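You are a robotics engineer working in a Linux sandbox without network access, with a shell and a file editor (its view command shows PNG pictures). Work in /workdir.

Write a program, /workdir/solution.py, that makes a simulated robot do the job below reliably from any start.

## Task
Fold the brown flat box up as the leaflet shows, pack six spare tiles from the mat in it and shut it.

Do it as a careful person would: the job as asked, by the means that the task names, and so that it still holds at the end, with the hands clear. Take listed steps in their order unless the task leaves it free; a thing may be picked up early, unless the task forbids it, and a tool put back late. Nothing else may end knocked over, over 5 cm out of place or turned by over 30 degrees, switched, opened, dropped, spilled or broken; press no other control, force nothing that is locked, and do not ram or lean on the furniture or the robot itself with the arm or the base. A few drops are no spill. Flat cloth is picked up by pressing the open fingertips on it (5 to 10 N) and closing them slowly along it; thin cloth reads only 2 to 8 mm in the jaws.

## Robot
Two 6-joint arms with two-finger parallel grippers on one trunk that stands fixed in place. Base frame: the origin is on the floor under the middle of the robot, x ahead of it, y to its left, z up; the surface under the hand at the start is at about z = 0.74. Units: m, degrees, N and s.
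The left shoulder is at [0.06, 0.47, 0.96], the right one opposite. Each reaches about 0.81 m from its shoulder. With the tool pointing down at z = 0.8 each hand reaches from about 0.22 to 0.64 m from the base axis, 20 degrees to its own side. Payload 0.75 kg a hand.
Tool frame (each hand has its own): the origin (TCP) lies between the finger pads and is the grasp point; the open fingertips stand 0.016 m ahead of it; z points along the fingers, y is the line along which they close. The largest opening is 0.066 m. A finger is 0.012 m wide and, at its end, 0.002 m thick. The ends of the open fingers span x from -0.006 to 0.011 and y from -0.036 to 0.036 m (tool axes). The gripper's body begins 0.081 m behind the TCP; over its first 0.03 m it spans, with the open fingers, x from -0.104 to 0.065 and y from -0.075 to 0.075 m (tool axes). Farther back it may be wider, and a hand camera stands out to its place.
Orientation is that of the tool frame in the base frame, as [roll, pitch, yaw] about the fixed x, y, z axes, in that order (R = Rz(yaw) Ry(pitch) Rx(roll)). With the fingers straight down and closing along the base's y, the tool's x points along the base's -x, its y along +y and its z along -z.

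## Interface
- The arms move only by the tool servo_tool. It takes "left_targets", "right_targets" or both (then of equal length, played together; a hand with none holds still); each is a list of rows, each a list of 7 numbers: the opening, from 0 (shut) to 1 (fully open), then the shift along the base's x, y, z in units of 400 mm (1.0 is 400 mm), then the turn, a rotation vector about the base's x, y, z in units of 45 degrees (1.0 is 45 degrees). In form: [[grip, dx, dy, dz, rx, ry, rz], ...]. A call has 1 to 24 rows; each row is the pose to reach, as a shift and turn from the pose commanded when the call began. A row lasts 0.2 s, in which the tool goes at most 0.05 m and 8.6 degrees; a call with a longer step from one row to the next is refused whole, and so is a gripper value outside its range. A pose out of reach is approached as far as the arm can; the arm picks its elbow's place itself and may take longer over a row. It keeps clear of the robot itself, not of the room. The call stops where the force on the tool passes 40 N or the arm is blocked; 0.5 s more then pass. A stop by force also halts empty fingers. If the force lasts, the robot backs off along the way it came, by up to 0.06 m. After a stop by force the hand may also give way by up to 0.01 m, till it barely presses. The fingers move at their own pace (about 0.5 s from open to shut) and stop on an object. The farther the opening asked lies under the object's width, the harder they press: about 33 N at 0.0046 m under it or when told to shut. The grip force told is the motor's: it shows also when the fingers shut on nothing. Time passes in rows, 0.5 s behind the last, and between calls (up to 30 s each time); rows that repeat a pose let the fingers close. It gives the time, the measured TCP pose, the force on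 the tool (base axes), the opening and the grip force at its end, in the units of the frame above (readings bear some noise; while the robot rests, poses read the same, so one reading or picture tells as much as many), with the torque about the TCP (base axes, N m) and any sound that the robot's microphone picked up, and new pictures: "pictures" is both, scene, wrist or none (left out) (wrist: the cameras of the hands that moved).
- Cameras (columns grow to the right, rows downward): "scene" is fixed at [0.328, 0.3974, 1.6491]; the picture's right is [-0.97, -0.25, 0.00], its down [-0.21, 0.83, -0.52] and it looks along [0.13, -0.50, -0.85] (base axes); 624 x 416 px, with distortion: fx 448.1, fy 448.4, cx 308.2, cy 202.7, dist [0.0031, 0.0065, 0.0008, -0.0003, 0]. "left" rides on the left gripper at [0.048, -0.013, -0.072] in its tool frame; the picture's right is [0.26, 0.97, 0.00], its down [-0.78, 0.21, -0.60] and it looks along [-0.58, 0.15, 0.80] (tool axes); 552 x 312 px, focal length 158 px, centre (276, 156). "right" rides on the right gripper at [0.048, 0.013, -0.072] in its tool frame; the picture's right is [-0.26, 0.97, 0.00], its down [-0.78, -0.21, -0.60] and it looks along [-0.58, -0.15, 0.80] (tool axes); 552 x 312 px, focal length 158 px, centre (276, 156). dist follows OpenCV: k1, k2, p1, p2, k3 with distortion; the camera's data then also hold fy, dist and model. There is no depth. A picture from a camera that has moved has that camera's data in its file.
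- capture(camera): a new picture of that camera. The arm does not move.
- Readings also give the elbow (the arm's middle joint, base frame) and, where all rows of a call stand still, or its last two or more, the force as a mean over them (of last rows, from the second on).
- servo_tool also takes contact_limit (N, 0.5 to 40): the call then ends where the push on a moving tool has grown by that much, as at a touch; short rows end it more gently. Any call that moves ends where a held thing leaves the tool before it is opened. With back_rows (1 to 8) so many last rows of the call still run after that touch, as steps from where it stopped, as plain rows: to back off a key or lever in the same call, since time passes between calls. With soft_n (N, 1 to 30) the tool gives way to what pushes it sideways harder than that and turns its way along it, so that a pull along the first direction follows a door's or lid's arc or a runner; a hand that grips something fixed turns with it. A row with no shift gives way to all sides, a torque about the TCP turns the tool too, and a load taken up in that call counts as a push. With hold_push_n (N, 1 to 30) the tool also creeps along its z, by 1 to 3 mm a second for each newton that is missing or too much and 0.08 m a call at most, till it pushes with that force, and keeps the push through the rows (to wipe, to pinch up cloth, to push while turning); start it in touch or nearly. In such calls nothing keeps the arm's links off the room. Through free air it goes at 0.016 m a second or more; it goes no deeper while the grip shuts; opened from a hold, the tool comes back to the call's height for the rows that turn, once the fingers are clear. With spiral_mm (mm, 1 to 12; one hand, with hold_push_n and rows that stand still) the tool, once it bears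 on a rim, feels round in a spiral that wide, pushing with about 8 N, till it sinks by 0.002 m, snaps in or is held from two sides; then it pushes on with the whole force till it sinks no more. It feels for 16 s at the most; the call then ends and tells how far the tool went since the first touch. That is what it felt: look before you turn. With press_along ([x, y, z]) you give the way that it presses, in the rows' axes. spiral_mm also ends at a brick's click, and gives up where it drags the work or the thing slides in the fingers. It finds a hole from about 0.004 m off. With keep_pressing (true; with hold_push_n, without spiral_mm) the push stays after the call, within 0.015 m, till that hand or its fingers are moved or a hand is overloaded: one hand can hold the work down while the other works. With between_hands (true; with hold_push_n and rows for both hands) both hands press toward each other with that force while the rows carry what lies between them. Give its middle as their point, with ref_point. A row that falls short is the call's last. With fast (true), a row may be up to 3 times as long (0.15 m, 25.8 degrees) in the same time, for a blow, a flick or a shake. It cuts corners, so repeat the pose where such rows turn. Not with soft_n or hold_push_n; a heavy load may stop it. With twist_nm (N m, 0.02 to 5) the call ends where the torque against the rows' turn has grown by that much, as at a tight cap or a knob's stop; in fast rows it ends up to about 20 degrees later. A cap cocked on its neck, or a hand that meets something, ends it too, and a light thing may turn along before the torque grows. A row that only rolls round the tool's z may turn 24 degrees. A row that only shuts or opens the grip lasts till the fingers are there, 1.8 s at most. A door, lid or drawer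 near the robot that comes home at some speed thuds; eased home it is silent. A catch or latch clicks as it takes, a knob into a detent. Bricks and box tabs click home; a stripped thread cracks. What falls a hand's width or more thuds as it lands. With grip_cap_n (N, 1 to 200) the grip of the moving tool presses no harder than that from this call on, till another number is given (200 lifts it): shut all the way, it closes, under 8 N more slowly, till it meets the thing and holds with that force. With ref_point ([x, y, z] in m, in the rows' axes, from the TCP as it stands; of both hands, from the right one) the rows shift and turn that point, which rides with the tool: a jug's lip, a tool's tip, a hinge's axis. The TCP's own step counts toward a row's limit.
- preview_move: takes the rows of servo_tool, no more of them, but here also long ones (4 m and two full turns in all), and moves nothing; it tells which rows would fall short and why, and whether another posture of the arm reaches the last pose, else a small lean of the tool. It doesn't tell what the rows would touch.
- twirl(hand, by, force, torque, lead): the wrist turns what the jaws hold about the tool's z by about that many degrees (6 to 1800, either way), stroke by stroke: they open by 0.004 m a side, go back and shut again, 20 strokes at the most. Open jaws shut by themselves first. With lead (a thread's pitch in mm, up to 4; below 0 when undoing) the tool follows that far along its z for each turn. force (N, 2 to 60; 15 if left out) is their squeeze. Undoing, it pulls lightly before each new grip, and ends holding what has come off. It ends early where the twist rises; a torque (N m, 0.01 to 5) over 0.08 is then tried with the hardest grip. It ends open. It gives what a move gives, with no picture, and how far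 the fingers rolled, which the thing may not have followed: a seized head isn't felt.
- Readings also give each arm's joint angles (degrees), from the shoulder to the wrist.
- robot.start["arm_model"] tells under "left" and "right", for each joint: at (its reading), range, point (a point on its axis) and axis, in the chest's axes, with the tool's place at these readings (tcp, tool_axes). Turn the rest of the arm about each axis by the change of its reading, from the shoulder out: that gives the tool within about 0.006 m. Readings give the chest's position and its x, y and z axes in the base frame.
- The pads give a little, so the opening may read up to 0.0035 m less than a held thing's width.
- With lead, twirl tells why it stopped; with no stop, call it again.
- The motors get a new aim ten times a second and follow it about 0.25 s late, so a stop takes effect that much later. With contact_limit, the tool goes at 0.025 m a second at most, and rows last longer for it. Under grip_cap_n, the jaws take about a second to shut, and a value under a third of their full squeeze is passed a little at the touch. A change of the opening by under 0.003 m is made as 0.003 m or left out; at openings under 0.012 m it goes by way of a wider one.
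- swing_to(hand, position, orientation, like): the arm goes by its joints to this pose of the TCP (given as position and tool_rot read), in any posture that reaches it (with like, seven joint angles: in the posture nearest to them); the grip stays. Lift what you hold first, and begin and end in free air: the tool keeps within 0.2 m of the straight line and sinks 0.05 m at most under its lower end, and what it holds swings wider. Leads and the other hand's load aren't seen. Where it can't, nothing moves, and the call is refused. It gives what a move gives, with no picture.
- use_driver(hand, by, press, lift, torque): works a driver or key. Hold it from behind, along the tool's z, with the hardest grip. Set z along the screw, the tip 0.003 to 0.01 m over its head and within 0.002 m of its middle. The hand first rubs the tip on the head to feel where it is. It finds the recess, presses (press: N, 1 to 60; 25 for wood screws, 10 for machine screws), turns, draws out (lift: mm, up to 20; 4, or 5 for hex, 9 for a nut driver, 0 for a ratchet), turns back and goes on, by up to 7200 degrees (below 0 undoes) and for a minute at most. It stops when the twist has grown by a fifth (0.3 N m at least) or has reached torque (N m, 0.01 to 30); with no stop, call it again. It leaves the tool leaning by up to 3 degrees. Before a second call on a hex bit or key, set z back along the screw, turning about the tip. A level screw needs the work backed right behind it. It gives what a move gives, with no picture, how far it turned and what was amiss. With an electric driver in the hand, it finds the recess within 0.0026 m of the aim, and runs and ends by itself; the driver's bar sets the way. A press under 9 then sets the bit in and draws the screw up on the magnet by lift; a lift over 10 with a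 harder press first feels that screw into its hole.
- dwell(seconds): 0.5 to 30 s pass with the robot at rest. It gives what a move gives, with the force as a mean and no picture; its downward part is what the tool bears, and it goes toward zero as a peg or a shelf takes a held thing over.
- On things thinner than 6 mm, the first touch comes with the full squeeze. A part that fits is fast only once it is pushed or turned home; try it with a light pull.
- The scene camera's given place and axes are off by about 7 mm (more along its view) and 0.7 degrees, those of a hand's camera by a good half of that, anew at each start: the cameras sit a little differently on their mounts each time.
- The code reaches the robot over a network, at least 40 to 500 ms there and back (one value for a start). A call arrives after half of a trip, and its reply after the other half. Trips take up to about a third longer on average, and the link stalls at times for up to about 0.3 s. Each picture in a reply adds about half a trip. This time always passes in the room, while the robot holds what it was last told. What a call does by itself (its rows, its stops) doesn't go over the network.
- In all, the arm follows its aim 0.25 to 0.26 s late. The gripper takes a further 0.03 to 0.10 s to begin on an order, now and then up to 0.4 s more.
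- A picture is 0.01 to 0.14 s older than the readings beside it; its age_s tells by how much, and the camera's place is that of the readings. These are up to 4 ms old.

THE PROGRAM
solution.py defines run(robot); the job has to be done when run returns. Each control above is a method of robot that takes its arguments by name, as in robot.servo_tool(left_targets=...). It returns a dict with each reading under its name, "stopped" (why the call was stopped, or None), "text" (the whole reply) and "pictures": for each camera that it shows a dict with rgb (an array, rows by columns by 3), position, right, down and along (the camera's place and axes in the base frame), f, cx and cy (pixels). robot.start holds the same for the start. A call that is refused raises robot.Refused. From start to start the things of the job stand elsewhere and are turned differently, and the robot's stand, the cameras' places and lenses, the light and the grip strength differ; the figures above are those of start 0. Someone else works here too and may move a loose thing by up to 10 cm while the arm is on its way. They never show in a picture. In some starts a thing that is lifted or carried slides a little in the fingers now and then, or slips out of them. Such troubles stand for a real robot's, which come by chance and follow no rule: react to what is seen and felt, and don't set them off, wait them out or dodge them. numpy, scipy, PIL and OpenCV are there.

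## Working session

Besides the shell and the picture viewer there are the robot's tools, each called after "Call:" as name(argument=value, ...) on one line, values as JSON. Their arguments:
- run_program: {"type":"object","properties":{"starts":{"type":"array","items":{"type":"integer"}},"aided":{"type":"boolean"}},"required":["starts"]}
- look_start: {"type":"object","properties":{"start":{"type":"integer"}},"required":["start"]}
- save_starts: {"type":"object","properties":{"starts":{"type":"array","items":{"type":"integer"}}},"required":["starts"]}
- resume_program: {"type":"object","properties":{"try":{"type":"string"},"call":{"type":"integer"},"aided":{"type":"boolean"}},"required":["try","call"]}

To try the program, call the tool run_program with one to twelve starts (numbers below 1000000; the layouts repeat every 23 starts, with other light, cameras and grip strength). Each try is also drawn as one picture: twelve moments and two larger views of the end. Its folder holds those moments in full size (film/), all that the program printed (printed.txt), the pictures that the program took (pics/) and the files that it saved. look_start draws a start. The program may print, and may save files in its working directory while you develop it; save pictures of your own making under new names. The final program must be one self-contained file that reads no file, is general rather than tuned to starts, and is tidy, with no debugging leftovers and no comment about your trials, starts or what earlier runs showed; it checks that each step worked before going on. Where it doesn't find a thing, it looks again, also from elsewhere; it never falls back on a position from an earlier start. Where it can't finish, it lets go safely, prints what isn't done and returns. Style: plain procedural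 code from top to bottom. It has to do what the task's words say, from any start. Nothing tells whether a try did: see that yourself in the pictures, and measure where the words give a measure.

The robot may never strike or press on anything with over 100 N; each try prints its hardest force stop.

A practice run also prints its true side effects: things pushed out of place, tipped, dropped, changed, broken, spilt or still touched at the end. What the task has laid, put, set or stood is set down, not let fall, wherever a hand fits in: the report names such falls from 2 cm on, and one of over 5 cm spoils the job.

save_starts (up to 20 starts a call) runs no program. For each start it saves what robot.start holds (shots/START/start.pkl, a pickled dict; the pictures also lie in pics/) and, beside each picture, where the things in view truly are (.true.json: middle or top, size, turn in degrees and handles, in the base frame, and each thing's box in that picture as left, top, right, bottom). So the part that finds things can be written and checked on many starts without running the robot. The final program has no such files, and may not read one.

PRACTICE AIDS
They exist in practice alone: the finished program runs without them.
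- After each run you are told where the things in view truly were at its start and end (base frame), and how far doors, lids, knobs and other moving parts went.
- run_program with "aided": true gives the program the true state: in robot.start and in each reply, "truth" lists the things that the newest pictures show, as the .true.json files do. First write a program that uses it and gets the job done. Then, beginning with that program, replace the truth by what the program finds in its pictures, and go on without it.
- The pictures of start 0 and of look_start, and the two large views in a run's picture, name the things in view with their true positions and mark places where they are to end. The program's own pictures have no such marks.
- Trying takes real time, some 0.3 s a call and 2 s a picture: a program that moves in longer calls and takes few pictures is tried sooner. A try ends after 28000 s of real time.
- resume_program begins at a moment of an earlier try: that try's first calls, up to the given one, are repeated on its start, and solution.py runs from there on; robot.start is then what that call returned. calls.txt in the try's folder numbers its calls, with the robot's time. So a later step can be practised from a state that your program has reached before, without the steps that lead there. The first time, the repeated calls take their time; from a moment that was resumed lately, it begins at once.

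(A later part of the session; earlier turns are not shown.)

```bash
cd /workdir && cp final_v4.py solution.py && cat src/b_rig.py
```

```text
# ---------------------------------------------------------------- arms
HANDS = ('left', 'right')
JOINTS = [0, 1, 3, 4, 5, 6]
FULL_GAP = 66.0
TABLE = 740.0
TIP = np.array([2.8, 0, 16.0])
DOWN = np.diag([-1.0, 1, -1])
# How far the tool trails its command: per joint by friction, by the hand's weight and by chance, then a fixed offset.
TRAIL = {'left': [0.18, 1.35, 0.55, 0.17, 0.22, 0.17, 0, -0.2, -0.1, -0.7, 0, 0] + [0] * 6 + [0, 0, -5, -0.4, 0.9, 0],
         'right': [0.2, 1.05, 0.5, 0.2, 0.25, 0.3, 0, -0.3, -0.1, -0.65, 0, 0] + [0] * 6 + [0, 0, -11, 1.3, 0.9, 0]}
TRAIL_SPREAD = np.array([0.04, 0.15, 0.08, 0.05, 0.05, 0.06, 0, 0.2, 0.2, 0.2, 0.4, 0] + [0.08, 0.2, 0.25, 0.2, 0.2, 0.2] + [1.5, 1.5, 4, 0.3, 0.3, 0.3])
CHANCE, OFFSET = np.arange(12, 18), np.arange(18, 24)
OFFSET_AFTER_STOP = {'left': [-1.5, 2.5, -14, -1.3, 0.2, 0], 'right': [-3, -2.5, -7, -0.8, 0.1, 0]}
PLATFORM = (180.0, 840.0)
HULL = np.array([(x * w, y * h, z) for x in (-1, 1) for y in (-1, 1) for w, h, z in ((5, 36, 16), (22, 56, -25), (22, 62, -70), (35, 75, -100), (40, 40, -190))]
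                + [(-104, y, z) for y in (-25, 25) for z in (-85, -125)])
STIFFNESS = np.array([200, 220, 250, 40, 80, 12.0])


class Unfinished(Exception):
    pass


def rotvec(R):
    return np.degrees(Rotation.from_matrix(R).as_rotvec())


def unit(v):
    v = np.asarray(v, float)
    return v / np.linalg.norm(v)


def difference(A, B):
    """Shift and turn that take pose B to pose A."""
    return np.r_[A[:3, 3] - B[:3, 3], rotvec(A[:3, :3] @ B[:3, :3].T)]


def moved(T, step):
    step = np.r_[step, 0, 0, 0]
    return frame(T[:3, 3] + step[:3], turn(step[3:6]) @ T[:3, :3])


def forward(arm, q):
    """The tool's pose, the Jacobian (per radian) and the joints' places."""
    R, t, points, axes = np.eye(3), np.zeros(3), [], []
    for point, axis, spin in zip(arm.points, arm.axes, turn(arm.axes * (q - arm.at)[:, None])):
        points.append(R @ point + t)
        axes.append(R @ axis)
        t, R = t + R @ (point - spin @ point), R @ spin
    T = frame(t, R) @ arm.tool
    points, axes = np.array(points), np.array(axes)
    return T, np.vstack([np.cross(axes, T[:3, 3] - points).T, axes.T]), points


def inverse(arm, T, q, rounds=25):
    """Joint angles near q for this pose, and by how many mm they miss it."""
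    weight = np.array([1, 1, 1, 200, 200, 200.0])
    for _ in range(rounds):
        now, J, _ = forward(arm, q)
        miss = difference(T, now) * [1, 1, 1, *np.radians(weight[3:])]
        if np.abs(miss).max() < 0.01:
            break
        J = J * weight[:, None]
        step = np.linalg.solve(J.T @ J + 10 * np.eye(6), J.T @ miss)
        q = np.clip(q + np.degrees(step * min(1, 0.5 / np.abs(step).max())), *arm.limits.T)
    return q, np.linalg.norm(miss)


def posture(arm, T):
    """Elbow-up joint angles for this pose, and by how many mm they miss it."""
    reach = T[:3, 3] - 190 * T[:3, 2] - arm.points[1]
    swing = np.degrees(np.arctan2(-np.sign(arm.points[1][1]) * reach[1], reach[0]))
    best = None
    for roll in (0, 120, -120):
        q, miss = inverse(arm, T, np.array([swing, 35, 90, 0, 55, roll]), 40)
        miss += max(0, abs(q[3]) - 120)
        if best is None or miss < best[1]:
            best = q, miss
        if miss < 0.1:
            break
    return best


def read_pose(reply, hand):
    return frame(np.array(reply[hand + '_position']) / MM, Rotation.from_euler('xyz', reply[hand + '_tool_rot'], degrees=True).as_matrix())


def take_reply(rig, reply):
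    """Notes the readings. What is known of play and friction fades as the joints move."""
    rig.reply = reply
    rig.clicks += str(reply.get('heard')).count('click')
    for hand, arm in rig.arms.items():
        arm.read = read_pose(reply, hand)
        q = inverse(arm, arm.read, np.array(reply[hand + '_joint angles'])[JOINTS], 3)[0]
        change = q - getattr(arm, 'q', q)
        arm.q, arm.change, arm.gap = q, change, reply[hand + '_finger_gap'] / MM
        arm.force = np.array(reply[hand + '_force'])
        kept = np.exp(-np.linalg.norm(change * [1, 1, 1, 1, 1, 0.5]) / 25)
        drift(rig.state, rig.cov, SLOT[hand, 'play'], kept, PLAY)
        drift(arm.trail, arm.trail_cov, CHANCE, kept, TRAIL_SPREAD[CHANCE])


def true_joints(rig, hand, state=None):
    state = rig.state if state is None else state
    return rig.arms[hand].q + state[SLOT[hand, 'joints']] + state[SLOT[hand, 'play']]


def true_pose(rig, hand, state=None):
    return forward(rig.arms[hand], true_joints(rig, hand, state))[0]


# ---------------------------------------------------------------- what is known about the box and the robot's errors
FOLDS = NAMES[1:]
UNKNOWN = 30.0
PLAY = np.array([0.12, 0.15, 0.15, 0.3, 0.35, 0.3])
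SLOT = {'box': np.arange(6), 'folds': 6 + np.arange(len(FOLDS))}
for _key in [(_h, _k) for _h in HANDS for _k in ('joints', 'play', 'mount')] + [('scene', 'mount')]:
    SLOT[_key] = max(_v.max() for _v in SLOT.values()) + 1 + np.arange(6)
SLOT.update({_n: 6 + _i for _i, _n in enumerate(FOLDS)})


def drift(state, cov, slot, kept, spread):
    """Keeps this share of an estimate, and lets its uncertainty go toward this spread."""
    state[slot] *= kept
    cov[slot] *= kept
    cov[:, slot] *= kept
    cov[slot, slot] += (1 - kept ** 2) * np.square(spread)


def believe(rig, name, value, spread):
    drift(rig.state, rig.cov, SLOT[name], 0.0, spread)
    rig.state[SLOT[name]] = value


def unsure(rig, name):
    """Whether a panel's angle, or that of one that carries it, is too loosely known to look for its lines."""
    return name != 'base' and (rig.cov[SLOT[name], SLOT[name]] >= UNKNOWN ** 2 - 1 or unsure(rig, PANELS[name][0]))


def doubt(rig, name, spread):
    rig.cov[SLOT[name], SLOT[name]] += np.square(spread)


def box_pose(rig, state=None):
    b = (rig.state if state is None else state)[SLOT['box']]
    return frame(b[:3], turn([b[3], b[4], 0]) @ turn([0, 0, b[5]]))


def fold_angles(rig):
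    return dict(zip(FOLDS, rig.state[SLOT['folds']]))


def set_up(robot):
    """The rig: models of both arms, and the filter with all that is known about the box and the robot."""
    start = robot.start
    size = SLOT['scene', 'mount'][-1] + 1
    rig = SimpleNamespace(robot=robot, arms={}, state=np.zeros(size), cov=np.zeros((size, size)), mounts={}, carrying=False, clicks=0, packed=[], fixes=0, shapes=[{}], leeway=0, mat=0)
    chest = given_frame(start['chest position'], start['chest axes'])
    for hand in HANDS:
        model = start['arm_model'][hand]
        axes = np.array(model['axis'])[JOINTS] @ chest[:3, :3].T
        rig.arms[hand] = SimpleNamespace(
            at=np.array(model['at'])[JOINTS], limits=np.array(model['range'])[JOINTS],
            points=apply(chest, np.array(model['point'])[JOINTS] / MM),
            axes=axes / np.linalg.norm(axes, axis=1)[:, None],
            tool=chest @ given_frame(model['tcp'], model['tool_axes']),
            command=read_pose(start, hand), grip=min(FULL_GAP, start[hand + '_finger_gap'] / MM), view=None,
            lag=np.zeros(6), trail=np.array(TRAIL[hand], float), trail_cov=np.diag(TRAIL_SPREAD ** 2))
        believe(rig, (hand, 'joints'), 0, [0.6, 0.6, 0.6, 2, 2, 2.5])
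        believe(rig, (hand, 'play'), 0, PLAY)
        believe(rig, (hand, 'mount'), 0, [3.5, 3.5, 3.5, 0.3, 0.3, 0.3])
        rig.mounts[hand] = np.linalg.inv(read_pose(start, hand)) @ camera_frame(start['pictures'][hand])
    rig.mounts['scene'] = camera_frame(start['pictures']['scene'])
    believe(rig, ('scene', 'mount'), 0, [7, 7, 12, 0.6, 0.6, 0.6])
    believe(rig, 'folds', 0, 0.01)
    believe(rig, 'box', [*WORK[:2], TABLE, 0, 0, 0], 0.01)
    take_reply(rig, start)
    for arm in rig.arms.values():
        arm.aim = arm.q
    return rig


def camera_pose(rig, camera, state=None):
    state = rig.state if state is None else state
    mount = moved(rig.mounts[camera], state[SLOT[camera, 'mount']])
    return mount if camera == 'scene' else true_pose(rig, camera, state) @ mount


def update(rig, H, x, spread):
    """Take in that H @ state has turned out to be off by x, with this remaining covariance."""
    before = H @ rig.cov @ H.T + 1e-9 * np.eye(len(H))
    gain = np.linalg.solve(before, H @ rig.cov).T
    rig.state += gain @ x
    rig.cov -= gain @ (before - spread) @ gain.T
    rig.cov = (rig.cov + rig.cov.T) / 2


def finger_outline(gap):
    """Points on the outline of the fingers' ends as a hand camera sees them, and the outline's way there."""
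    back = np.linspace(2, 26, 9)[:, None]
    edges = [([7.54, gap / 2 + 2.66, 16.2] + back * [0.21, 0.4, -1], [0.21, 0.4, -1]),
             ([-1.91, gap / 2, 16.2] + back * [-0.35, 0.09, -1], [0.35, -0.09, 1]),
             (np.linspace([0, gap / 2, 16.2], [5.5, gap / 2, 16.2], 4), [1, 0, 0])]
    points = np.vstack([p for p, _ in edges])
    ways = np.vstack([np.tile(w, (len(p), 1)) for p, w in edges])
    return np.vstack([points, points * [1, -1, 1]]), np.vstack([ways, ways * [-1, 1, -1]])


def sample(image, pixels):
    grid = pixels.astype(np.float32).reshape(len(pixels), -1, 2)
    return cv2.remap(image, grid, None, cv2.INTER_LINEAR).reshape(pixels.shape[:-1] + image.shape[2:])


def see_fingers(rig, hand, picture):
    """Finds how the hand camera sits, from the outline of the open fingers."""
    slot = SLOT[hand, 'mount']
    points, ways = finger_outline(rig.arms[hand].gap)
    pixels = lambda x, p=points: project(picture, apply(np.linalg.inv(moved(rig.mounts[hand], rig.state[slot] + x)), p))
    along = pixels(0, points + ways) - pixels(0)
    inward = along[:, ::-1] * [-1, 1] / np.linalg.norm(along, axis=1)[:, None]
    grey = cv2.GaussianBlur(picture['rgb'].astype(np.float32).mean(2), (0, 0), 0.7)
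    soft = cv2.GaussianBlur(np.log(grey + 10), (0, 0), 1.3)
    shifts = np.stack(np.meshgrid(np.arange(-25, 26), np.arange(-25, 26)), -1).reshape(-1, 1, 2)
    guesses = [pixels(np.r_[rig.mounts[hand][:3, 2] * d, 0, 0, 0]) + shifts for d in range(-12, 13, 3)]
    values = [np.minimum(sample(soft, g - 2 * inward) - sample(soft, g + 2 * inward), 0.7).mean(1) for g in guesses]
    level, shift = np.unravel_index(np.argmax(values), np.shape(values))
    if values[level][shift] < 0.3:
        return False
    guess, x = guesses[level][shift], np.zeros(6)
    prior = np.linalg.inv(rig.cov[np.ix_(slot, slot)])
    offsets = np.arange(-5, 5.1, 0.25)
    for first in (True, False, False):
        slope = -np.gradient(sample(grey, guess[:, None] + inward[:, None] * offsets[:, None]), axis=1)
        peak = np.maximum(slope - 0.5 * slope.max(1, keepdims=True), 0)
        edge = guess + inward * ((peak * offsets).sum(1) / (peak.sum(1) + 1e-9))[:, None]
        clear = slope.max(1) > 3
        for k in range(6):
            miss = ((edge - pixels(x)) * inward).sum(1)
            J = np.array([((pixels(x + 0.01 * e) - pixels(x)) * inward).sum(1) / 0.01 for e in np.eye(6)]).T
            weight = clear / 0.4 ** 2 / (1 if first and k == 0 else 1 + (miss / 0.5) ** 2)
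            spread = np.linalg.inv(prior + (J.T * weight) @ J)
            x = x + spread @ ((J.T * weight) @ miss - prior @ x)
        guess = pixels(x)
    if (clear & (np.abs(miss) < 0.6)).mean() < 0.7:
        return False
    update(rig, np.eye(len(rig.state))[slot], x, spread)
    return True


def see_box(rig, camera, picture, least, tested):
    """Fits the box's pose and fold angles to a picture.
    Returns how much of the picture that explains, or None if it does not suit.
    The lines of tested panels have to be sharp to count, as a shadow's edge may pass for one."""
    seen_from = lambda state: np.linalg.inv(box_pose(rig, state)) @ camera_pose(rig, camera, state)
    eye = seen_from(rig.state)
    panels = [name for name in NAMES if not unsure(rig, name)]
    loose = [name for name in panels[1:] if rig.cov[SLOT[name], SLOT[name]] > 0.05]
    H = np.zeros((6 + len(loose), len(rig.state)))
    own = [SLOT[camera, part] for part in (('mount',) if camera == 'scene' else ('joints', 'play', 'mount'))]
    for k in np.concatenate([SLOT['box']] + own):
        H[:6, k] = difference(seen_from(rig.state + 0.01 * np.eye(len(rig.state))[k]), eye) / 0.01
    for row, name in enumerate(loose):
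        H[6 + row, SLOT[name]] = 1
    angles = fold_angles(rig)

    def model(x):
        return np.linalg.inv(moved(eye, x[:6])), {**angles, **{name: angles[name] + d for name, d in zip(loose, x[6:])}}

    if 'prepared' not in picture:
        picture['prepared'] = prepare(picture)
    fit = fit_lines(picture, picture['prepared'], model, panels, H @ rig.cov @ H.T + 1e-6 * np.eye(len(H)))
    rig.fit = fit and (fit['used'], fit['quality'])  #dev
    if fit is None or fit['used'] < 8 or fit['quality'] < least - rig.leeway:
        return None
    update(rig, H, fit['x'], fit['spread'])
    return np.nansum(fit['hit'] - least + 0.2 - 0.4 * np.isin(NAMES, tested)[fit['index']])


def best_of(rig, guesses, pictures, least=0.5, tested=()):
    """Tries each guess, a dict of what to believe, on the pictures and keeps the one that explains most.
    Returns all that suit, as (merit, state, covariance)."""
    before, trials = (rig.state, rig.cov), []
    for guess in guesses:
        rig.state, rig.cov = before[0].copy(), before[1].copy()
        for name, belief in guess.items():
            believe(rig, name, *belief)
        merit = sum(see_box(rig, camera, picture, least, tested) or 0 for camera, picture in pictures.items())
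        if merit:
            trials.append((merit, rig.state, rig.cov))
        DEBUG.append((merit, rig.state, rig.fit))  #dev
    _, rig.state, rig.cov = max(trials, key=lambda trial: trial[0], default=(0, *before))
    return trials


def from_above(rig, camera, picture, image, xs, ys, height):
    """The image laid on a level grid: rows go along x, columns along y."""
    X, Y = np.meshgrid(xs, ys, indexing='ij')
    local = apply(np.linalg.inv(camera_pose(rig, camera)), np.dstack([X, Y, np.full(X.shape, TABLE + height)]))
    pixels = np.where(local[..., 2:] > 20, np.clip(project(picture, local), -9, 9999), -9)
    return cv2.remap(image, pixels.astype(np.float32), None, cv2.INTER_LINEAR)


def detail(values, valid, fine, coarse):
    """What is left of an image between two blurs."""
    sharp, soft = (cv2.GaussianBlur(values * valid, (0, 0), sigma) / (cv2.GaussianBlur(valid, (0, 0), sigma) + 1e-6)
                   for sigma in (fine, coarse))
    return (sharp - soft) * valid


def likely_spots(rig, camera, picture, middle, reach, yaws, step=2.5, count=3):
    """Where the box may be, as (x, y, yaw): its shape and lines are matched to the picture laid on the table."""
    half = int(340 / step)
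    xs, ys = (c + step * np.arange(-int(reach / step) - half, int(reach / step) + half + 1) for c in middle)
    top = from_above(rig, camera, picture, prepare(picture), xs, ys, THICK)
    valid = (top[..., 3] > 0.99).astype(np.float32)
    warm = np.clip(detail(top[..., 0] - top[..., 2], valid, 1, 7) / 0.05, -1, 1)
    dark = np.clip(-detail(top[..., :3].mean(2), valid, 0.8, 2.5) / 0.025, -1, 1)
    eye, scores = camera_pose(rig, camera)[:3, 3] - [*middle, TABLE + THICK], []
    for yaw in yaws:
        shape, lines = np.zeros((2, 2 * half + 1, 2 * half + 1), np.float32)
        for name, T in panel_frames(fold_angles(rig)).items():
            corners = apply(frame(axes=turn([0, 0, yaw])) @ T, np.pad(PANELS[name][3], ((0, 0), (0, 1))))
            shadow = eye[:2] + (corners - eye)[:, :2] * eye[2] / (eye[2] - corners[:, 2:])
            outline = np.rint(shadow[:, ::-1] / step + half).astype(np.int32)
            cv2.fillPoly(shape, [outline], 1)
            cv2.polylines(lines, [outline], True, 1)
        everywhere = np.ones_like(shape)
        scores.append(cv2.matchTemplate(warm, detail(shape, everywhere, 1, 7), cv2.TM_CCORR)
                      + 3 * cv2.matchTemplate(dark, detail(lines, everywhere, 1.2, 3.5), cv2.TM_CCORR))
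    scores, spots = np.array(scores), []
    for _ in range(count):
        k, i, j = np.unravel_index(scores.argmax(), scores.shape)
        spots.append((xs[i + half], ys[j + half], yaws[k]))
        scores[np.abs((yaws - yaws[k] + 180) % 360 - 180) < 8, max(0, i - 6):i + 7, max(0, j - 6):j + 7] = -np.inf
    return spots


def look(rig, camera):
    return rig.robot.capture(camera=camera)['pictures'][camera]


# ---------------------------------------------------------------- motion
def start_afresh(rig, hand):
    """A stop makes the measured pose the commanded one, which changes the fixed offset. Returns the change."""
    arm = rig.arms[hand]
    change = OFFSET_AFTER_STOP[hand] - arm.trail[OFFSET]
    drift(arm.trail, arm.trail_cov, OFFSET, 0.0, [3, 3, 6, 1, 1, 1])
    arm.trail[OFFSET], arm.command = OFFSET_AFTER_STOP[hand], arm.read
    return np.r_[change[:3], arm.read[:3, :3] @ change[3:]]


def send(rig, rows, **options):
    """Plays rows of (commanded pose, opening in mm) for one or both hands. A card that leaves the jaws is no reason to end."""
    while any(rows.values()):
        targets, done = {}, 22
        for hand, steps in rows.items():
            arm = rig.arms[hand]
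            targets[hand + '_targets'] = [[float(np.clip(gap / FULL_GAP, 0, 1)), *(difference(T, arm.command) / [400, 400, 400, 45, 45, 45]).tolist()]
                                          for T, gap in steps[:done]]
            arm.command, arm.grip = steps[:done][-1]
        reply = rig.robot.servo_tool(**targets, **options)
        take_reply(rig, reply)
        if reply['stopped'] and 'left the tool' in reply['stopped'] and not rig.carrying:
            count = len(next(iter(rows.values())))
            done = min(count, int(re.search(r'row (\d+)', reply['stopped']).group(1))) - 1
            for hand, arm in rig.arms.items():
                steps = rows.get(hand, [(arm.command, arm.grip)] * count)[done:]
                change = start_afresh(rig, hand)
                steps = [(moved(T, change), gap) for T, gap in steps]
                way = difference(steps[0][0], arm.read)
                rows[hand] = [(moved(arm.read, way * part), steps[0][1]) for part in np.linspace(0, 1, 7)[1:-1]] + steps
        elif reply['stopped'] or 'out of reach' in reply['text']:
            for hand in (HANDS if reply['stopped'] else rows):
                start_afresh(rig, hand)
                rig.arms[hand].aim = rig.arms[hand].q
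            raise Unfinished('a move was cut short: %s' % (reply['stopped'] or 'out of reach'))
        else:
            rows = {hand: steps[done:] for hand, steps in rows.items()}


def trail_terms(arm, q):
    """The tool's pose, and the matrix that takes the arm's trail to how far its command has to lie ahead."""
    T, J, points = forward(arm, q)
    weight = (np.cross(apply(T, (0, 0, -110)) - points, (0, 0, -0.01)) * J[3:].T).sum(1)
    J[:3] = np.radians(J[:3])
    offset = np.eye(6)
    offset[3:, 3:] = T[:3, :3]
    return T, np.hstack([J * arm.lag, J * weight, J, offset])


def bent(T, J, force, at):
    """How far the command has to lie beyond the tool for it to push with this force at this point of it."""
    torque = np.degrees(J[:3]).T @ force + J[3:].T @ np.cross(T[:3, :3] @ at, force)
    return J @ np.degrees(torque * MM / STIFFNESS)


def learn_trail(arm):
    """After a move through free air: learns from how far the tool came to rest off its command."""
    T, H = trail_terms(arm, arm.q)
    J = H[:, CHANCE]
    noise = 0.05 + np.where(arm.change * arm.lag > 0.1, 0, 0.25 * arm.trail[:6])
    gain = np.linalg.solve(H @ arm.trail_cov @ H.T + (J * noise ** 2) @ J.T + 0.01 * np.eye(6), H @ arm.trail_cov).T
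    arm.trail = arm.trail + gain @ (difference(arm.command, T) - H @ arm.trail)
    arm.trail_cov = arm.trail_cov - gain @ H @ arm.trail_cov + np.diag(np.isin(np.arange(24), CHANCE) * 0.04 ** 2)
    arm.aim = arm.q


def play(rig, paths, rest=0, push={}, **options):
    """Plays rows of (motor angles to reach, opening), commanding ahead by each joint's friction and sag."""
    rows = {}
    for hand, path in paths.items():
        arm = rig.arms[hand]
        rows[hand] = []
        for q, gap in path:
            arm.lag = np.clip(arm.lag + (q - arm.aim) / 0.08, -1, 1)
            arm.aim = q
            T, H = trail_terms(arm, q)
            ahead = H @ arm.trail
            if hand in push:
                force, at = push[hand]
                give = bent(T, H[:, CHANCE], unit(force), at)
                parts = unit(force) @ H[:3, CHANCE] * arm.trail[:6]
                ahead += give * (np.linalg.norm(force) + (np.abs(parts).sum() - parts @ arm.lag) / (give[:3] @ unit(force)))
            rows[hand].append((moved(T, ahead), gap))
    count = len(rows[hand])
    fine = {hand: [] for hand in rows}
    for k in range(count):
        last = {hand: fine[hand][-1] if k else (rig.arms[hand].command, rig.arms[hand].grip) for hand in rows}
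        steps = {hand: difference(rows[hand][k][0], last[hand][0]) for hand in rows}
        parts = int(max(np.ceil(max(np.linalg.norm(d[:3]) / (7 if push else 45), np.linalg.norm(d[3:]) / 8, 1)) for d in steps.values()))
        for hand in rows:
            fine[hand] += [(moved(last[hand][0], steps[hand] * (j + 1) / parts), rows[hand][k][1]) for j in range(parts)]
    send(rig, {hand: steps + steps[-1:] * rest for hand, steps in fine.items()}, **options)


def joint_error(rig, hand):
    return true_joints(rig, hand) - rig.arms[hand].q


def aimed_pose(rig, hand):
    return forward(rig.arms[hand], rig.arms[hand].aim + joint_error(rig, hand))[0]


def glide(rig, keys, pace=(15, 5), **options):
    """Moves the hands on straight lines through keys: for each hand a list of (true pose, opening or None)."""
    now = {hand: (aimed_pose(rig, hand), rig.arms[hand].grip, rig.arms[hand].aim + joint_error(rig, hand)) for hand in keys}
    paths = {hand: [] for hand in keys}
    for k in range(len(next(iter(keys.values())))):
        steps = {hand: difference(keys[hand][k][0], now[hand][0]) for hand in keys}
        count = int(max(np.ceil(max(np.linalg.norm(d[:3]) / pace[0], np.linalg.norm(d[3:]) / pace[1], 1)) for d in steps.values()))
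        for hand in keys:
            (T, gap, q), (goal, new_gap) = now[hand], keys[hand][k]
            new_gap = gap if new_gap is None else new_gap
            for j in range(1, count + 1):
                q, miss = inverse(rig.arms[hand], moved(T, steps[hand] * j / count), q)
                if miss > 8:
                    raise Unfinished('the %s hand cannot reach the work' % hand)
                paths[hand].append((q - joint_error(rig, hand), gap + (new_gap - gap) * j / count))
            now[hand] = goal, new_gap, q
    play(rig, paths, **options)


def go(rig, hand, T, gap=None, **options):
    glide(rig, {hand: [(T, gap)]}, **options)


def settle(rig, hand, T, within=1.2, rounds=2):
    """In free air: corrects the command till the tool is truly at this pose."""
    arm = rig.arms[hand]
    for _ in range(rounds):
        learn_trail(arm)
        miss = difference(T, true_pose(rig, hand))
        if np.linalg.norm(miss[:3]) < within and np.linalg.norm(miss[3:]) < 0.6 * within:
            break
        go(rig, hand, T)


def strain(arm, poses, q=None):
    """How ill a path suits the arm: 0 is easy, 1 is barely possible."""
    q, miss = posture(arm, poses[0]) if q is None else inverse(arm, poses[0], q)
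    worst = miss
    for A, B in zip(poses[:1] + poses, poses):
        step = difference(B, A)
        count = int(max(np.linalg.norm(step[:3]) / 40, np.linalg.norm(step[3:]) / 10)) + 1
        for k in range(1, count + 1):
            if worst > 3:
                return worst
            T = moved(A, step * k / count)
            new, miss = inverse(arm, T, q)
            hull = apply(T, HULL)
            miss = max(miss, 1 + np.minimum(PLATFORM[0] - hull[:, 0], PLATFORM[1] - hull[:, 2]).max() / 15)
            room = np.minimum(new - arm.limits[:, 0], arm.limits[:, 1] - new)
            whirl = np.abs(new - q)[3:].max() / max(np.linalg.norm(step[3:]) / count, np.linalg.norm(step[:3]) / count / 4, 1)
            worst, q = max(worst, miss, (6 / (room + 0.1)).max(), whirl / 5), new
    return worst


# ---------------------------------------------------------------- ways through free air
FINGER = np.array([2, 12, 24, 38, 54, 72.0])
BODY = np.array([(0, y, -100, 28) for y in (-52, -25, 0, 25, 52)] + [(-45, 0, -105, 28), (-78, 0, -105, 28), (48, 0, -85, 22), (0, 0, -145, 42), (0, 0, -190, 42)])
DETOURS = ((0, 0), (0, 45), (45, 0), (45, 55), (0, 110), (80, 120), (40, 190))
LEAFLET_X = 640.0
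ROOM = 22.0


def arm_balls(arm, q, gap):
    """Balls that cover the hand and the forearm: rows of x, y, z and radius."""
    T, _, points = forward(arm, q)
    fingers = [np.c_[2.8 - 0.07 * FINGER, side * (gap / 2 + 0.5 + 0.23 * np.minimum(FINGER, 45)), 16 - FINGER, 4.5 + 0.28 * FINGER] for side in (-1, 1)]
    hand = np.vstack(fingers + [BODY])
    forearm = np.linspace(apply(T, [0, 0, -190]), points[2], 5)[1:]
    return np.vstack([np.c_[apply(T, hand[:, :3]), hand[:, 3]], np.c_[forearm, [45] * 4]])


def crowding(rig, hand, path, gap):
    """How much a path of joint angles comes too near the box, the table, the leaflet, the platform or the other arm."""
    if not len(path):
        return 0.0
    balls = np.array([arm_balls(rig.arms[hand], q, gap) for q in path])
    p, other = balls[..., :3], HANDS[hand == 'left']
    rooms = [p[..., 2] - TABLE - 22, np.maximum(p[..., 0] - PLATFORM[0] + 20, p[..., 2] - PLATFORM[1] + 10), np.maximum(LEAFLET_X + ROOM - p[..., 0], p[..., 2] - 1100)]
    for ball in arm_balls(rig.arms[other], true_joints(rig, other), rig.arms[other].gap):
        rooms.append(np.linalg.norm(p - ball[:3], axis=-1) - ball[3])
    for name, T in panel_frames(fold_angles(rig)).items():
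        local, corners = apply(np.linalg.inv(box_pose(rig) @ T), p), np.array(PANELS[name][3], float)
        ways = np.roll(corners, -1, 0) - corners
        outward = ways[:, ::-1] * (1, -1) / np.linalg.norm(ways, axis=1)[:, None]
        beside = (local[..., :2] @ outward.T - (corners * outward).sum(1)).max(-1)
        rooms.append(np.hypot(np.maximum(beside, 0), local[..., 2]))
    return float((np.maximum(0, ROOM - (np.min(rooms, 0) - balls[..., 3]).min(1)) ** 2).sum())


def by_joints(a, b):
    return np.linspace(a, b, int(np.ceil(np.abs((b - a) / [4, 4, 4, 6, 6, 7]).max())) + 1)[1:]


def detours(rig, hand, q, gap):
    """Straight ways out from a posture, back along the tool and up: each as (cost, joint angles on the way)."""
    arm = rig.arms[hand]
    T, ways = forward(arm, q)[0], []
    for back, rise in DETOURS:
        path, miss, corners = [q], 0, np.cumsum([[0, 0, 0], -back * T[:3, 2], [0, 0, rise]], 0)
        for a, b in zip(corners, corners[1:]):
            for shift in np.linspace(a, b, int(np.ceil(np.linalg.norm(b - a) / 18)) + 1)[1:]:
                new, off = inverse(arm, moved(T, shift), path[-1])
                miss = max(miss, off, np.abs(new - path[-1]).max() / 5)
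                path.append(new)
        if miss < 4:
            ways.append((len(path) + 0.2 * crowding(rig, hand, path[1:], gap), path))
    return ways


def travel(rig, hand, T, gap=None):
    """Goes to a pose by the shortest way that keeps clear of things."""
    arm, error = rig.arms[hand], joint_error(rig, hand)
    gap = arm.grip if gap is None else gap
    if np.abs(difference(T, aimed_pose(rig, hand))).max() < 6:
        return go(rig, hand, T, gap) if gap != arm.grip else None
    goal, miss = posture(arm, T)
    if miss > 8:
        raise Unfinished('the %s hand cannot reach the work' % hand)
    ins = detours(rig, hand, goal, gap)
    plans = [(a + b + len(by_joints(out[-1], into[-1])), out, into) for a, out in detours(rig, hand, arm.aim + error, arm.gap) for b, into in ins]
    best = (np.inf,)
    for cost, out, into in sorted(plans, key=lambda plan: plan[0]):
        if cost < best[0]:
            middle = by_joints(out[-1], into[-1])
            cost += 0.2 * crowding(rig, hand, middle[:-1], gap)
            if cost < best[0]:
                best = cost, [(q, arm.grip) for q in out[1:]] + [(q, gap) for q in (*middle, *into[-2::-1], goal)]
    play(rig, {hand: [(q - error, opening) for q, opening in best[1]]})
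    settle(rig, hand, T)
```

```bash
cd /workdir && cat src/d_tiles.py src/f_run.py
```

```text
# ---------------------------------------------------------------- tiles
TILE = (45.0, 18.0)
MAT_TOP = 8.0
# A tile that stands on edge or leans looks about this narrow from above, and is gripped as if it lay this high.
NARROW, UPSET = 25.0, 19.0
# Places in the box: x, y, and whether the fingers close along the box's x there.
SLOTS = [(54, 40, 1), (-54, 40, 1), (0, 42, 0), (56, -18, 0), (0, -18, 0), (-56, -18, 0)]
PACK_WORK = (390, -215, 214)
LOOKOUTS = [('left', 320, 10), ('left', 370, 260), ('left', 500, 190), ('left', 400, 40), ('left', 290, 180), ('right', 400, -120), ('right', 520, -260), ('right', 290, -240)]


def tile_kernel(width, yaw, step):
    """A filter for a red rectangle with nothing red around it."""
    axis = np.arange(-int(40 / step), int(40 / step) + 1) * step
    X, Y = np.meshgrid(axis, axis, indexing='ij')
    c, s = np.cos(np.radians(yaw)), np.sin(np.radians(yaw))
    out = np.maximum(np.abs(c * X + s * Y) - width / 2, np.abs(c * Y - s * X) - TILE[0] / 2)
    inside, ring = np.clip(-out / 2, 0, 1) * (0.3 + np.exp(out / 5)), np.clip(out / 2, 0, 1) * np.clip((6 - out) / 2, 0, 1)
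    return (inside / inside.sum() - 0.6 * ring / ring.sum()).astype(np.float32)


def find_tiles(rig, camera, picture, middle, reach, step=1.5):
    """The tiles in a square of the table, as (x, y, yaw, height of what they lie on or UPSET)."""
    image, eye, found = redness(picture), camera_pose(rig, camera)[:3, 3], []
    xs, ys = (c + np.arange(-reach - 40, reach + 40, step) for c in middle[:2])
    for level in (MAT_TOP, THICK / 2):
        top, foot = (from_above(rig, camera, picture, image, xs, ys, level + z) for z in (TILE[1], 0))
        red = [np.where(v[..., 1] > 0.5, np.clip((v[..., 0] - 0.08) / 0.2, 0, 1), 0.4) for v in (top, foot)]
        solid = np.minimum(*red).astype(np.float32)
        green = cv2.blur((foot[..., 0] * foot[..., 1] < -0.13).astype(np.float32), (int(80 / step),) * 2)
        yaws = np.arange(0, 90, 5.0)
        flat = np.array([cv2.filter2D(solid, -1, tile_kernel(TILE[0], yaw, step)) for yaw in yaws])
        upset = np.array([0.9 * cv2.filter2D(solid, -1, tile_kernel(NARROW, 2 * yaw, step)) for yaw in yaws])
        best = cv2.GaussianBlur(np.maximum(flat, upset).max(0), (0, 0), 0.7)
        while best.max() > 0.5:
            i, j = np.unravel_index(best.argmax(), best.shape)
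            best[np.hypot(*np.meshgrid(xs - xs[i], ys - ys[j], indexing='ij')) < 41] = 0
            lies_flat = flat[:, i, j].max() > upset[:, i, j].max()
            scores, share, height = (flat, 4, level) if lies_flat else (upset, 2, UPSET)
            yaw = np.degrees(np.angle(np.exp(20 * scores[:, i, j] + 4j * np.radians(yaws)).sum())) / share
            if (green[i, j] > 0.12) == (level == MAT_TOP) and all(apart((xs[i], ys[j]), tile) > 30 for tile in found):
                nearer = (height == UPSET) * (eye[:2] - (xs[i], ys[j])) * 13 / (eye[2] - TABLE - 32)
                found.append(np.array([*(xs[i], ys[j]) + nearer, yaw, height]))
                DEBUG.append((round(float(flat[:, i, j].max()), 2), round(float(upset[:, i, j].max()), 2)))  #dev
    return found


def tile_frame(tile, quarter=0):
    return frame([tile[0], tile[1], TABLE + tile[3]], turn([0, 0, tile[2] + 90 * quarter]))


def slot_place(rig, slot):
    return np.array([*apply(box_pose(rig), [*slot[:2], 0])[:2], rig.state[SLOT['box'][5]], THICK])


def in_slot(rig, tile, slot):
    """Whether a tile lies flat and square in this place, or is near a place that was filled before."""
    spot = slot_place(rig, slot)
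    if slot in rig.packed:
        return apart(tile, spot) < 22
    return apart(tile, spot) < 12 and abs((tile[2] - spot[2] + 45) % 90 - 45) < 15 and tile[3] != UPSET


def loose(rig, tile):
    return not any(in_slot(rig, tile, slot) for slot in rig.packed)


def misses(rig, tile):
    """How often a hand has reached in vain for a tile at this spot."""
    return sum(apart(tile, spot) < 25 for spot in rig.missed)


def loose_tiles(rig, hand, spot, reach):
    """Looks around a spot with the hand's camera. Returns the tiles that are not packed, the nearest first."""
    found = find_tiles(rig, hand, look(rig, hand), spot, reach, 1 if reach < 150 else 2)
    rig.tiles = [tile for tile in found if tile[0] < LEAFLET_X and tile[1] > -480]
    return sorted((tile for tile in rig.tiles if loose(rig, tile)), key=lambda tile: apart(tile, spot))


def look_out(rig, hand, x, y):
    park(rig, HANDS[hand == 'left'])
    travel(rig, hand, frame([x, y, 1000], DOWN), FULL_GAP)


def search_tile(rig):
    """Looks over the table from one place after another for a tile outside the box."""
    for hand, x, y in LOOKOUTS:
        look_out(rig, hand, x, y)
        for tile in loose_tiles(rig, hand, rig.ferry, 440):
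            if not inside(rig, tile) and misses(rig, tile) < 2:
                return tile
    raise Unfinished('only %d tiles are in the box, and no other is in sight' % len(rig.packed))


def ferry_spot(rig):
    """A bare spot of the table in front of the box that both hands reach."""
    look_out(rig, *LOOKOUTS[0])
    picture, xs, ys = look(rig, 'left'), np.arange(240, 480, 4.0), np.arange(-200, 100, 4.0)
    top = from_above(rig, 'left', picture, redness(picture), xs, ys, 0)
    bare = (np.abs(top[..., 0] * top[..., 1]) < 0.15).astype(np.uint8)
    room = 4 * np.minimum(cv2.distanceTransform(bare, cv2.DIST_L2, 5), 99)
    X, Y = np.meshgrid(xs, ys, indexing='ij')
    ahead = -74 - apply(np.linalg.inv(box_pose(rig)), np.dstack([X, Y, X]))[..., 1]
    best = np.argmax(np.minimum(np.minimum(room, ahead - 15), 55) - 0.1 * np.hypot(X - 360, Y + 40))
    return np.array([X.flat[best], Y.flat[best], rig.state[SLOT['box'][5]], 0])


def finger_room(rig, tile, quarter):
    """How far from other tiles and from the box's walls the fingers stay beside a tile, up to what is plenty."""
    tips = apply(tile_frame(tile, quarter), [(x, y, 0) for x in (-7, 7) for y in (-26, 26)])
    rooms = [np.abs(apply(np.linalg.inv(tile_frame(other)), tips)[:, :2]).max(1).min() - TILE[0] / 2
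             for other in rig.tiles if apart(other, tile) > 30]
    walls = np.abs((np.abs(apply(np.linalg.inv(box_pose(rig)), tips)[:, :2]) - (101, 71)).max(1)).min() - 15
    return min(14, walls, *rooms)


def in_box(rig, tile):
    return apply(np.linalg.inv(box_pose(rig)), [*tile[:2], TABLE])[:2]


def inside(rig, tile):
    return (np.abs(in_box(rig, tile)) < (101, 70)).all()


def off_walls(rig, tile):
    """The spot nearest to a tile at which a finger clears the front wall and the sides."""
    x, y = in_box(rig, tile)
    if inside(rig, tile):
        x, y = np.clip(x, -85, 85), max(y, -49)
    elif abs(x) < 101 and y < 0:
        y = min(y, -90)
    elif abs(y) < 74:
        x = np.sign(x) * max(abs(x), 118)
    return np.r_[apply(box_pose(rig), [x, y, 0])[:2], tile[2:]]


def tile_grip(spot, quarter, pitch, z):
    return moved(tile_frame(spot, quarter) @ tool_pose([0, 0, 6], turn([0, pitch, 0]) @ [0, 0, -1], [0, 1, 0]), [0, 0, z])


def plan_carry(rig, hand, tile, goal, quarters):
    """The hand's poses on the tile and at the goal. An upset tile is taken by its length and tipped over on the bare spot."""
    rooms, tip = {a: finger_room(rig, tile, a) for a in range(4)}, 0
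    if tile[3] == UPSET:
        tile, goal = off_walls(rig, tile), np.r_[rig.ferry[:3], UPSET]
        rooms, quarters, tip = {0: 9, 2: 9}, range(4), -34
    for pitch in (0, 14, -14, 28, -28):
        plans = [(tile_grip(tile, a, pitch, 0), tile_grip(goal, b, pitch + tip, 0)) for a in rooms for b in quarters if rooms[a] > max(rooms.values()) - 4]
        path = lambda plan: [moved(T, [0, 0, 60]) for T in plan]
        plan = easiest(rig, hand, [plan for plan in plans if np.linalg.norm(difference(*plan)[3:]) < 150], path)
        if strain(rig.arms[hand], path(plan)) < 0.6:
            break
    return *plan, np.clip(52 + max(rooms.values()), 54, FULL_GAP)


def carry_tile(rig, hand, tile, goal, quarters):
    """Takes a tile and sets it down at goal, turned by one of these quarter turns. Returns whether it got there."""
    arm, above = rig.arms[hand], lambda T, z: moved(T, [0, 0, z])
    pick, lay, gap = plan_carry(rig, hand, tile, goal, quarters)
    rig.missed.append(tile)
    for _ in range(4):
        travel(rig, hand, above(pick, 60), FULL_GAP)
        seen = next(iter(loose_tiles(rig, hand, tile, 130)), None)
        if inside(rig, tile) and (seen is None or apart(seen, tile) > 25):
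            break
        if seen is None:
            return False
        period = 180 if seen[3] == UPSET else 90
        seen[2] = tile[2] + (seen[2] - tile[2] + period / 2) % period - period / 2
        tile, before = seen, pick
        pick, lay, gap = plan_carry(rig, hand, tile, goal, quarters)
        if np.linalg.norm(difference(pick, before)) < 25:
            break
    place(rig, hand, above(pick, 25), gap)
    go(rig, hand, pick, pace=(8, 4))
    if fingertip(rig, hand)[2] < apply(pick, TIP)[2] + 8:
        go(rig, hand, aimed_pose(rig, hand), 0, rest=4, grip_cap_n=25)
    note(rig, hand, 'gripped'); print('   tile', tile)  #dev
    held = abs(arm.gap - TILE[0]) < 5
    if held:
        rig.missed.pop()
        rig.carrying, height = True, 68 if hand == 'right' else 36
        SABOTAGE(rig, hand, pick, lay)  #dev
        glide(rig, {hand: [(above(T, height), 0) for T in (pick, lay)]}, pace=(15, 6))
        place(rig, hand, above(lay, 24))
        rig.carrying = False
        go(rig, hand, above(lay, -2), pace=(7, 4), rest=1)
        note(rig, hand, 'lowered')  #dev
    go(rig, hand, aimed_pose(rig, hand), TILE[0] + 7, rest=3)
    go(rig, hand, above(aimed_pose(rig, hand), 70), pace=(10, 4))
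    return held and tile[3] != UPSET


def drag_tile(rig, tile, goal):
    """Presses the shut fingertips on a tile that lies flat in the box and slides it to goal."""
    pose = lambda spot, z, yaw: tool_pose([*spot[:2], TABLE + THICK + TILE[1] + z], [0, 0, -1], turn([0, 0, yaw]) @ [0, 1, 0])
    yaw = easiest(rig, 'right', goal[2] + np.arange(0, 360, 90), lambda yaw: [pose(tile, 0, yaw)])
    travel(rig, 'right', pose(tile, 50, yaw), 0)
    place(rig, 'right', pose(tile, 6, yaw))
    for spot in (tile, goal):
        go(rig, 'right', pose(spot, 0, yaw), pace=(4, 4), push={'right': ([0, 0, -6], TIP)}, rest=1)
    note(rig, 'right', 'slid')  #dev
    go(rig, 'right', pose(goal, 50, yaw), pace=(8, 4))


def clears_lid(rig, tile):
    """Whether a tile in the box leaves room for the lid's wings and flap and for the back wall."""
    corners = apply(np.linalg.inv(box_pose(rig)) @ tile_frame(tile), TILE[0] / 2 * np.array([(1, 1, 0), (1, -1, 0), (-1, 1, 0), (-1, -1, 0)]))
    return (np.abs(corners[:, :2] - (0, 10)) < (90, 66)).all()


def check_tiles(rig):
    """Looks into the box from above and notes which of its places hold a tile. Returns the tiles that lie elsewhere in it."""
    x, y = box_pose(rig)[:2, 3]
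    park(rig, 'left')
    travel(rig, 'right', frame([x - 12, y + 38, 965], DOWN), FULL_GAP)
    inspect(rig, 'right')
    rig.tiles = find_tiles(rig, 'right', look(rig, 'right'), (x, y), 110, 1)
    stowed = [tile for tile in rig.tiles if clears_lid(rig, tile)]
    rig.packed = [slot for slot in SLOTS if any(in_slot(rig, tile, slot) for tile in stowed)]
    tilenote(rig)  #dev
    return [tile for tile in rig.tiles if inside(rig, tile) and loose(rig, tile)]


def next_move(rig, strays):
    """A tile that lies astray in the box, or None if there is none, and the place to fill next. Upset tiles come first."""
    def cost(move):
        tile, spot = move[0], slot_place(rig, move[1])
        in_the_way = sum(apart(other, spot) < 46 for other in strays if other is not tile)
        return apart(tile, spot) + 200 * in_the_way - 900 * (tile[3] == UPSET)

    empty = [slot for slot in SLOTS if slot not in rig.packed]
    return min(((tile, slot) for tile in strays for slot in empty), key=cost, default=(None, empty[0]))


def better_slid(rig, tile):
    """A stray tile is gripped and slid by turns. It is slid first if the fingers have no room beside it."""
    cramped = max(finger_room(rig, tile, quarter) for quarter in (0, 1)) < 2
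    return tile[3] != UPSET and cramped == rig.fixes % 2


def pack_tiles(rig):
    """The left hand brings each tile from the mat to where the right hand reaches it; the right hand lays it in the box."""
    rig.missed = []
    for count in range(20):
        if not count or apart(box_pose(rig)[:2, 3], PACK_WORK) > 30:
            move_box(rig, PACK_WORK)
        strays = check_tiles(rig)
        if len(rig.packed) == len(SLOTS):
            return
        tile, slot = next_move(rig, strays)
        goal = slot_place(rig, slot)
        rig.fixes = rig.fixes + 1 if strays else 0
        if strays and better_slid(rig, tile):
            drag_tile(rig, tile, goal)
            continue
        rig.ferry = ferry_spot(rig)
        if not strays:
            tile = search_tile(rig)
        if apart(tile, rig.arms['right'].points[1]) > 570:
            park(rig, 'right')
            if not carry_tile(rig, 'left', tile, rig.ferry, (1, 3)):
                continue
            tile = rig.ferry
        park(rig, 'left')
        carry_tile(rig, 'right', tile, goal, (slot[2], slot[2] + 2))
    raise Unfinished('only %d tiles are in the box' % len(rig.packed))


# ---------------------------------------------------------------- the job
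def get_ready(rig):
    """Learns how the hand cameras sit and finds the blank."""
    for hand, arm in rig.arms.items():
        for x in (370, 440, 300):
            if arm.view is None:
                travel(rig, hand, frame([x, 260 if hand == 'left' else -300, 960], DOWN), FULL_GAP)
                picture = look(rig, hand)
                if see_fingers(rig, hand, picture):
                    clear = cv2.erode(clear_of_robot(picture).astype(np.uint8), np.ones((7, 7)), borderValue=0)
                    arm.view = {key: picture[key] for key in ('f', 'cx', 'cy')}, clear
        if arm.view is None:
            raise Unfinished('the %s camera does not show its fingers' % hand)
        park(rig, hand)
    find_box(rig, 300, 180)


def first_side(rig):
    if not angle_of(rig, 'sideR'):
        drag_box(rig, turning_spot(rig))
    crease_side(rig, 'sideR')


def second_side(rig):
    move_box(rig, WORK)
    crease_side(rig, 'sideL')


def crease_at(rig, spot, *flap):
    move_box(rig, spot)
    crease_flap(rig, *flap)


def ears_of(rig, side, x):
    move_box(rig, WORK)
    crease_ears(rig, side, x)


LID_WORK = (368, -195, 216)
STEPS = [('finding the blank', get_ready),
         ('raising the right side', first_side),
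         ('raising the left side', second_side),
         ('folding the right ears in', ears_of, 'R', -75),
         ('folding the left ears in', ears_of, 'L', 45),
         ('raising the front wall', raise_front),
         ('creasing the rim', curl_hook),
         ('rolling the front wall over', fold_front),
         ('seating the tabs', seat_tabs),
         ('raising the right wing', crease_at, LID_WORK, ['wingR'], 33.1, 58, 6),
         ('raising the left wing', crease_at, LID_WORK, ['wingL'], 33.1, 58, 6),
         ('raising the tuck flap', crease_at, LID_WORK, ['tuck'], 34.2, 68, 5, 18),
         ('packing the tiles', pack_tiles),
         ('shutting the lid', shut_lid)]


def retreat(rig, hand):
    """Parks a hand. Where the robot's body or the other arm bars its way, shifts it up and away from them first."""
    arm = rig.arms[hand]
    for _ in range(3):
        with suppress(Unfinished):
            return park(rig, hand)
        with suppress(Unfinished):
            send(rig, {hand: [(moved(arm.command, [15, 10 if hand == 'left' else -10, 30]), arm.grip)]})
        arm.aim = arm.q


def stand_clear(rig):
    """Lets go, setting down a tile that is still in the jaws, and parks the hands, the higher one first."""
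    hands = sorted(HANDS, key=lambda hand: -rig.arms[hand].read[2, 3])
    for hand in hands:
        arm = rig.arms[hand]
        with suppress(Unfinished):
            if rig.carrying and arm.grip == 0 and abs(arm.gap - TILE[0]) < 5:
                go(rig, hand, moved(true_pose(rig, hand), [0, 0, TABLE + 8 - fingertip(rig, hand)[2]]), pace=(6, 4))
        with suppress(Unfinished):
            go(rig, hand, true_pose(rig, hand), min(FULL_GAP, arm.gap + 14), rest=3)
    rig.carrying = False
    for hand in hands:
        retreat(rig, hand)


def attempt(rig, step, *arguments, tries=8):
    """Does a step; after a mishap, takes the hands away, looks for the box anew and begins it again, content with fainter lines.
    Returns what was amiss."""
    for count in range(tries):
        rig.leeway = 0.04 * min(count, 3)
        try:
            if count:
                stand_clear(rig)
            if count and step not in (get_ready, stand_clear):
                find_box(rig, 150, 60)
            return step(rig, *arguments)
        except (Unfinished, rig.robot.Refused) as mishap:
            amiss = str(mishap)
            print('MISHAP', rig.robot.n, amiss)  #dev
    return amiss


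def run(robot):
    rig = set_up(robot)
    for index, (_, step, *arguments) in enumerate(STEPS):
        amiss = attempt(rig, step, *arguments)
        if amiss:
            print('Not done: %s (%s).' % (', '.join(name for name, *_ in STEPS[index:]), amiss))
            break
    attempt(rig, stand_clear)
```

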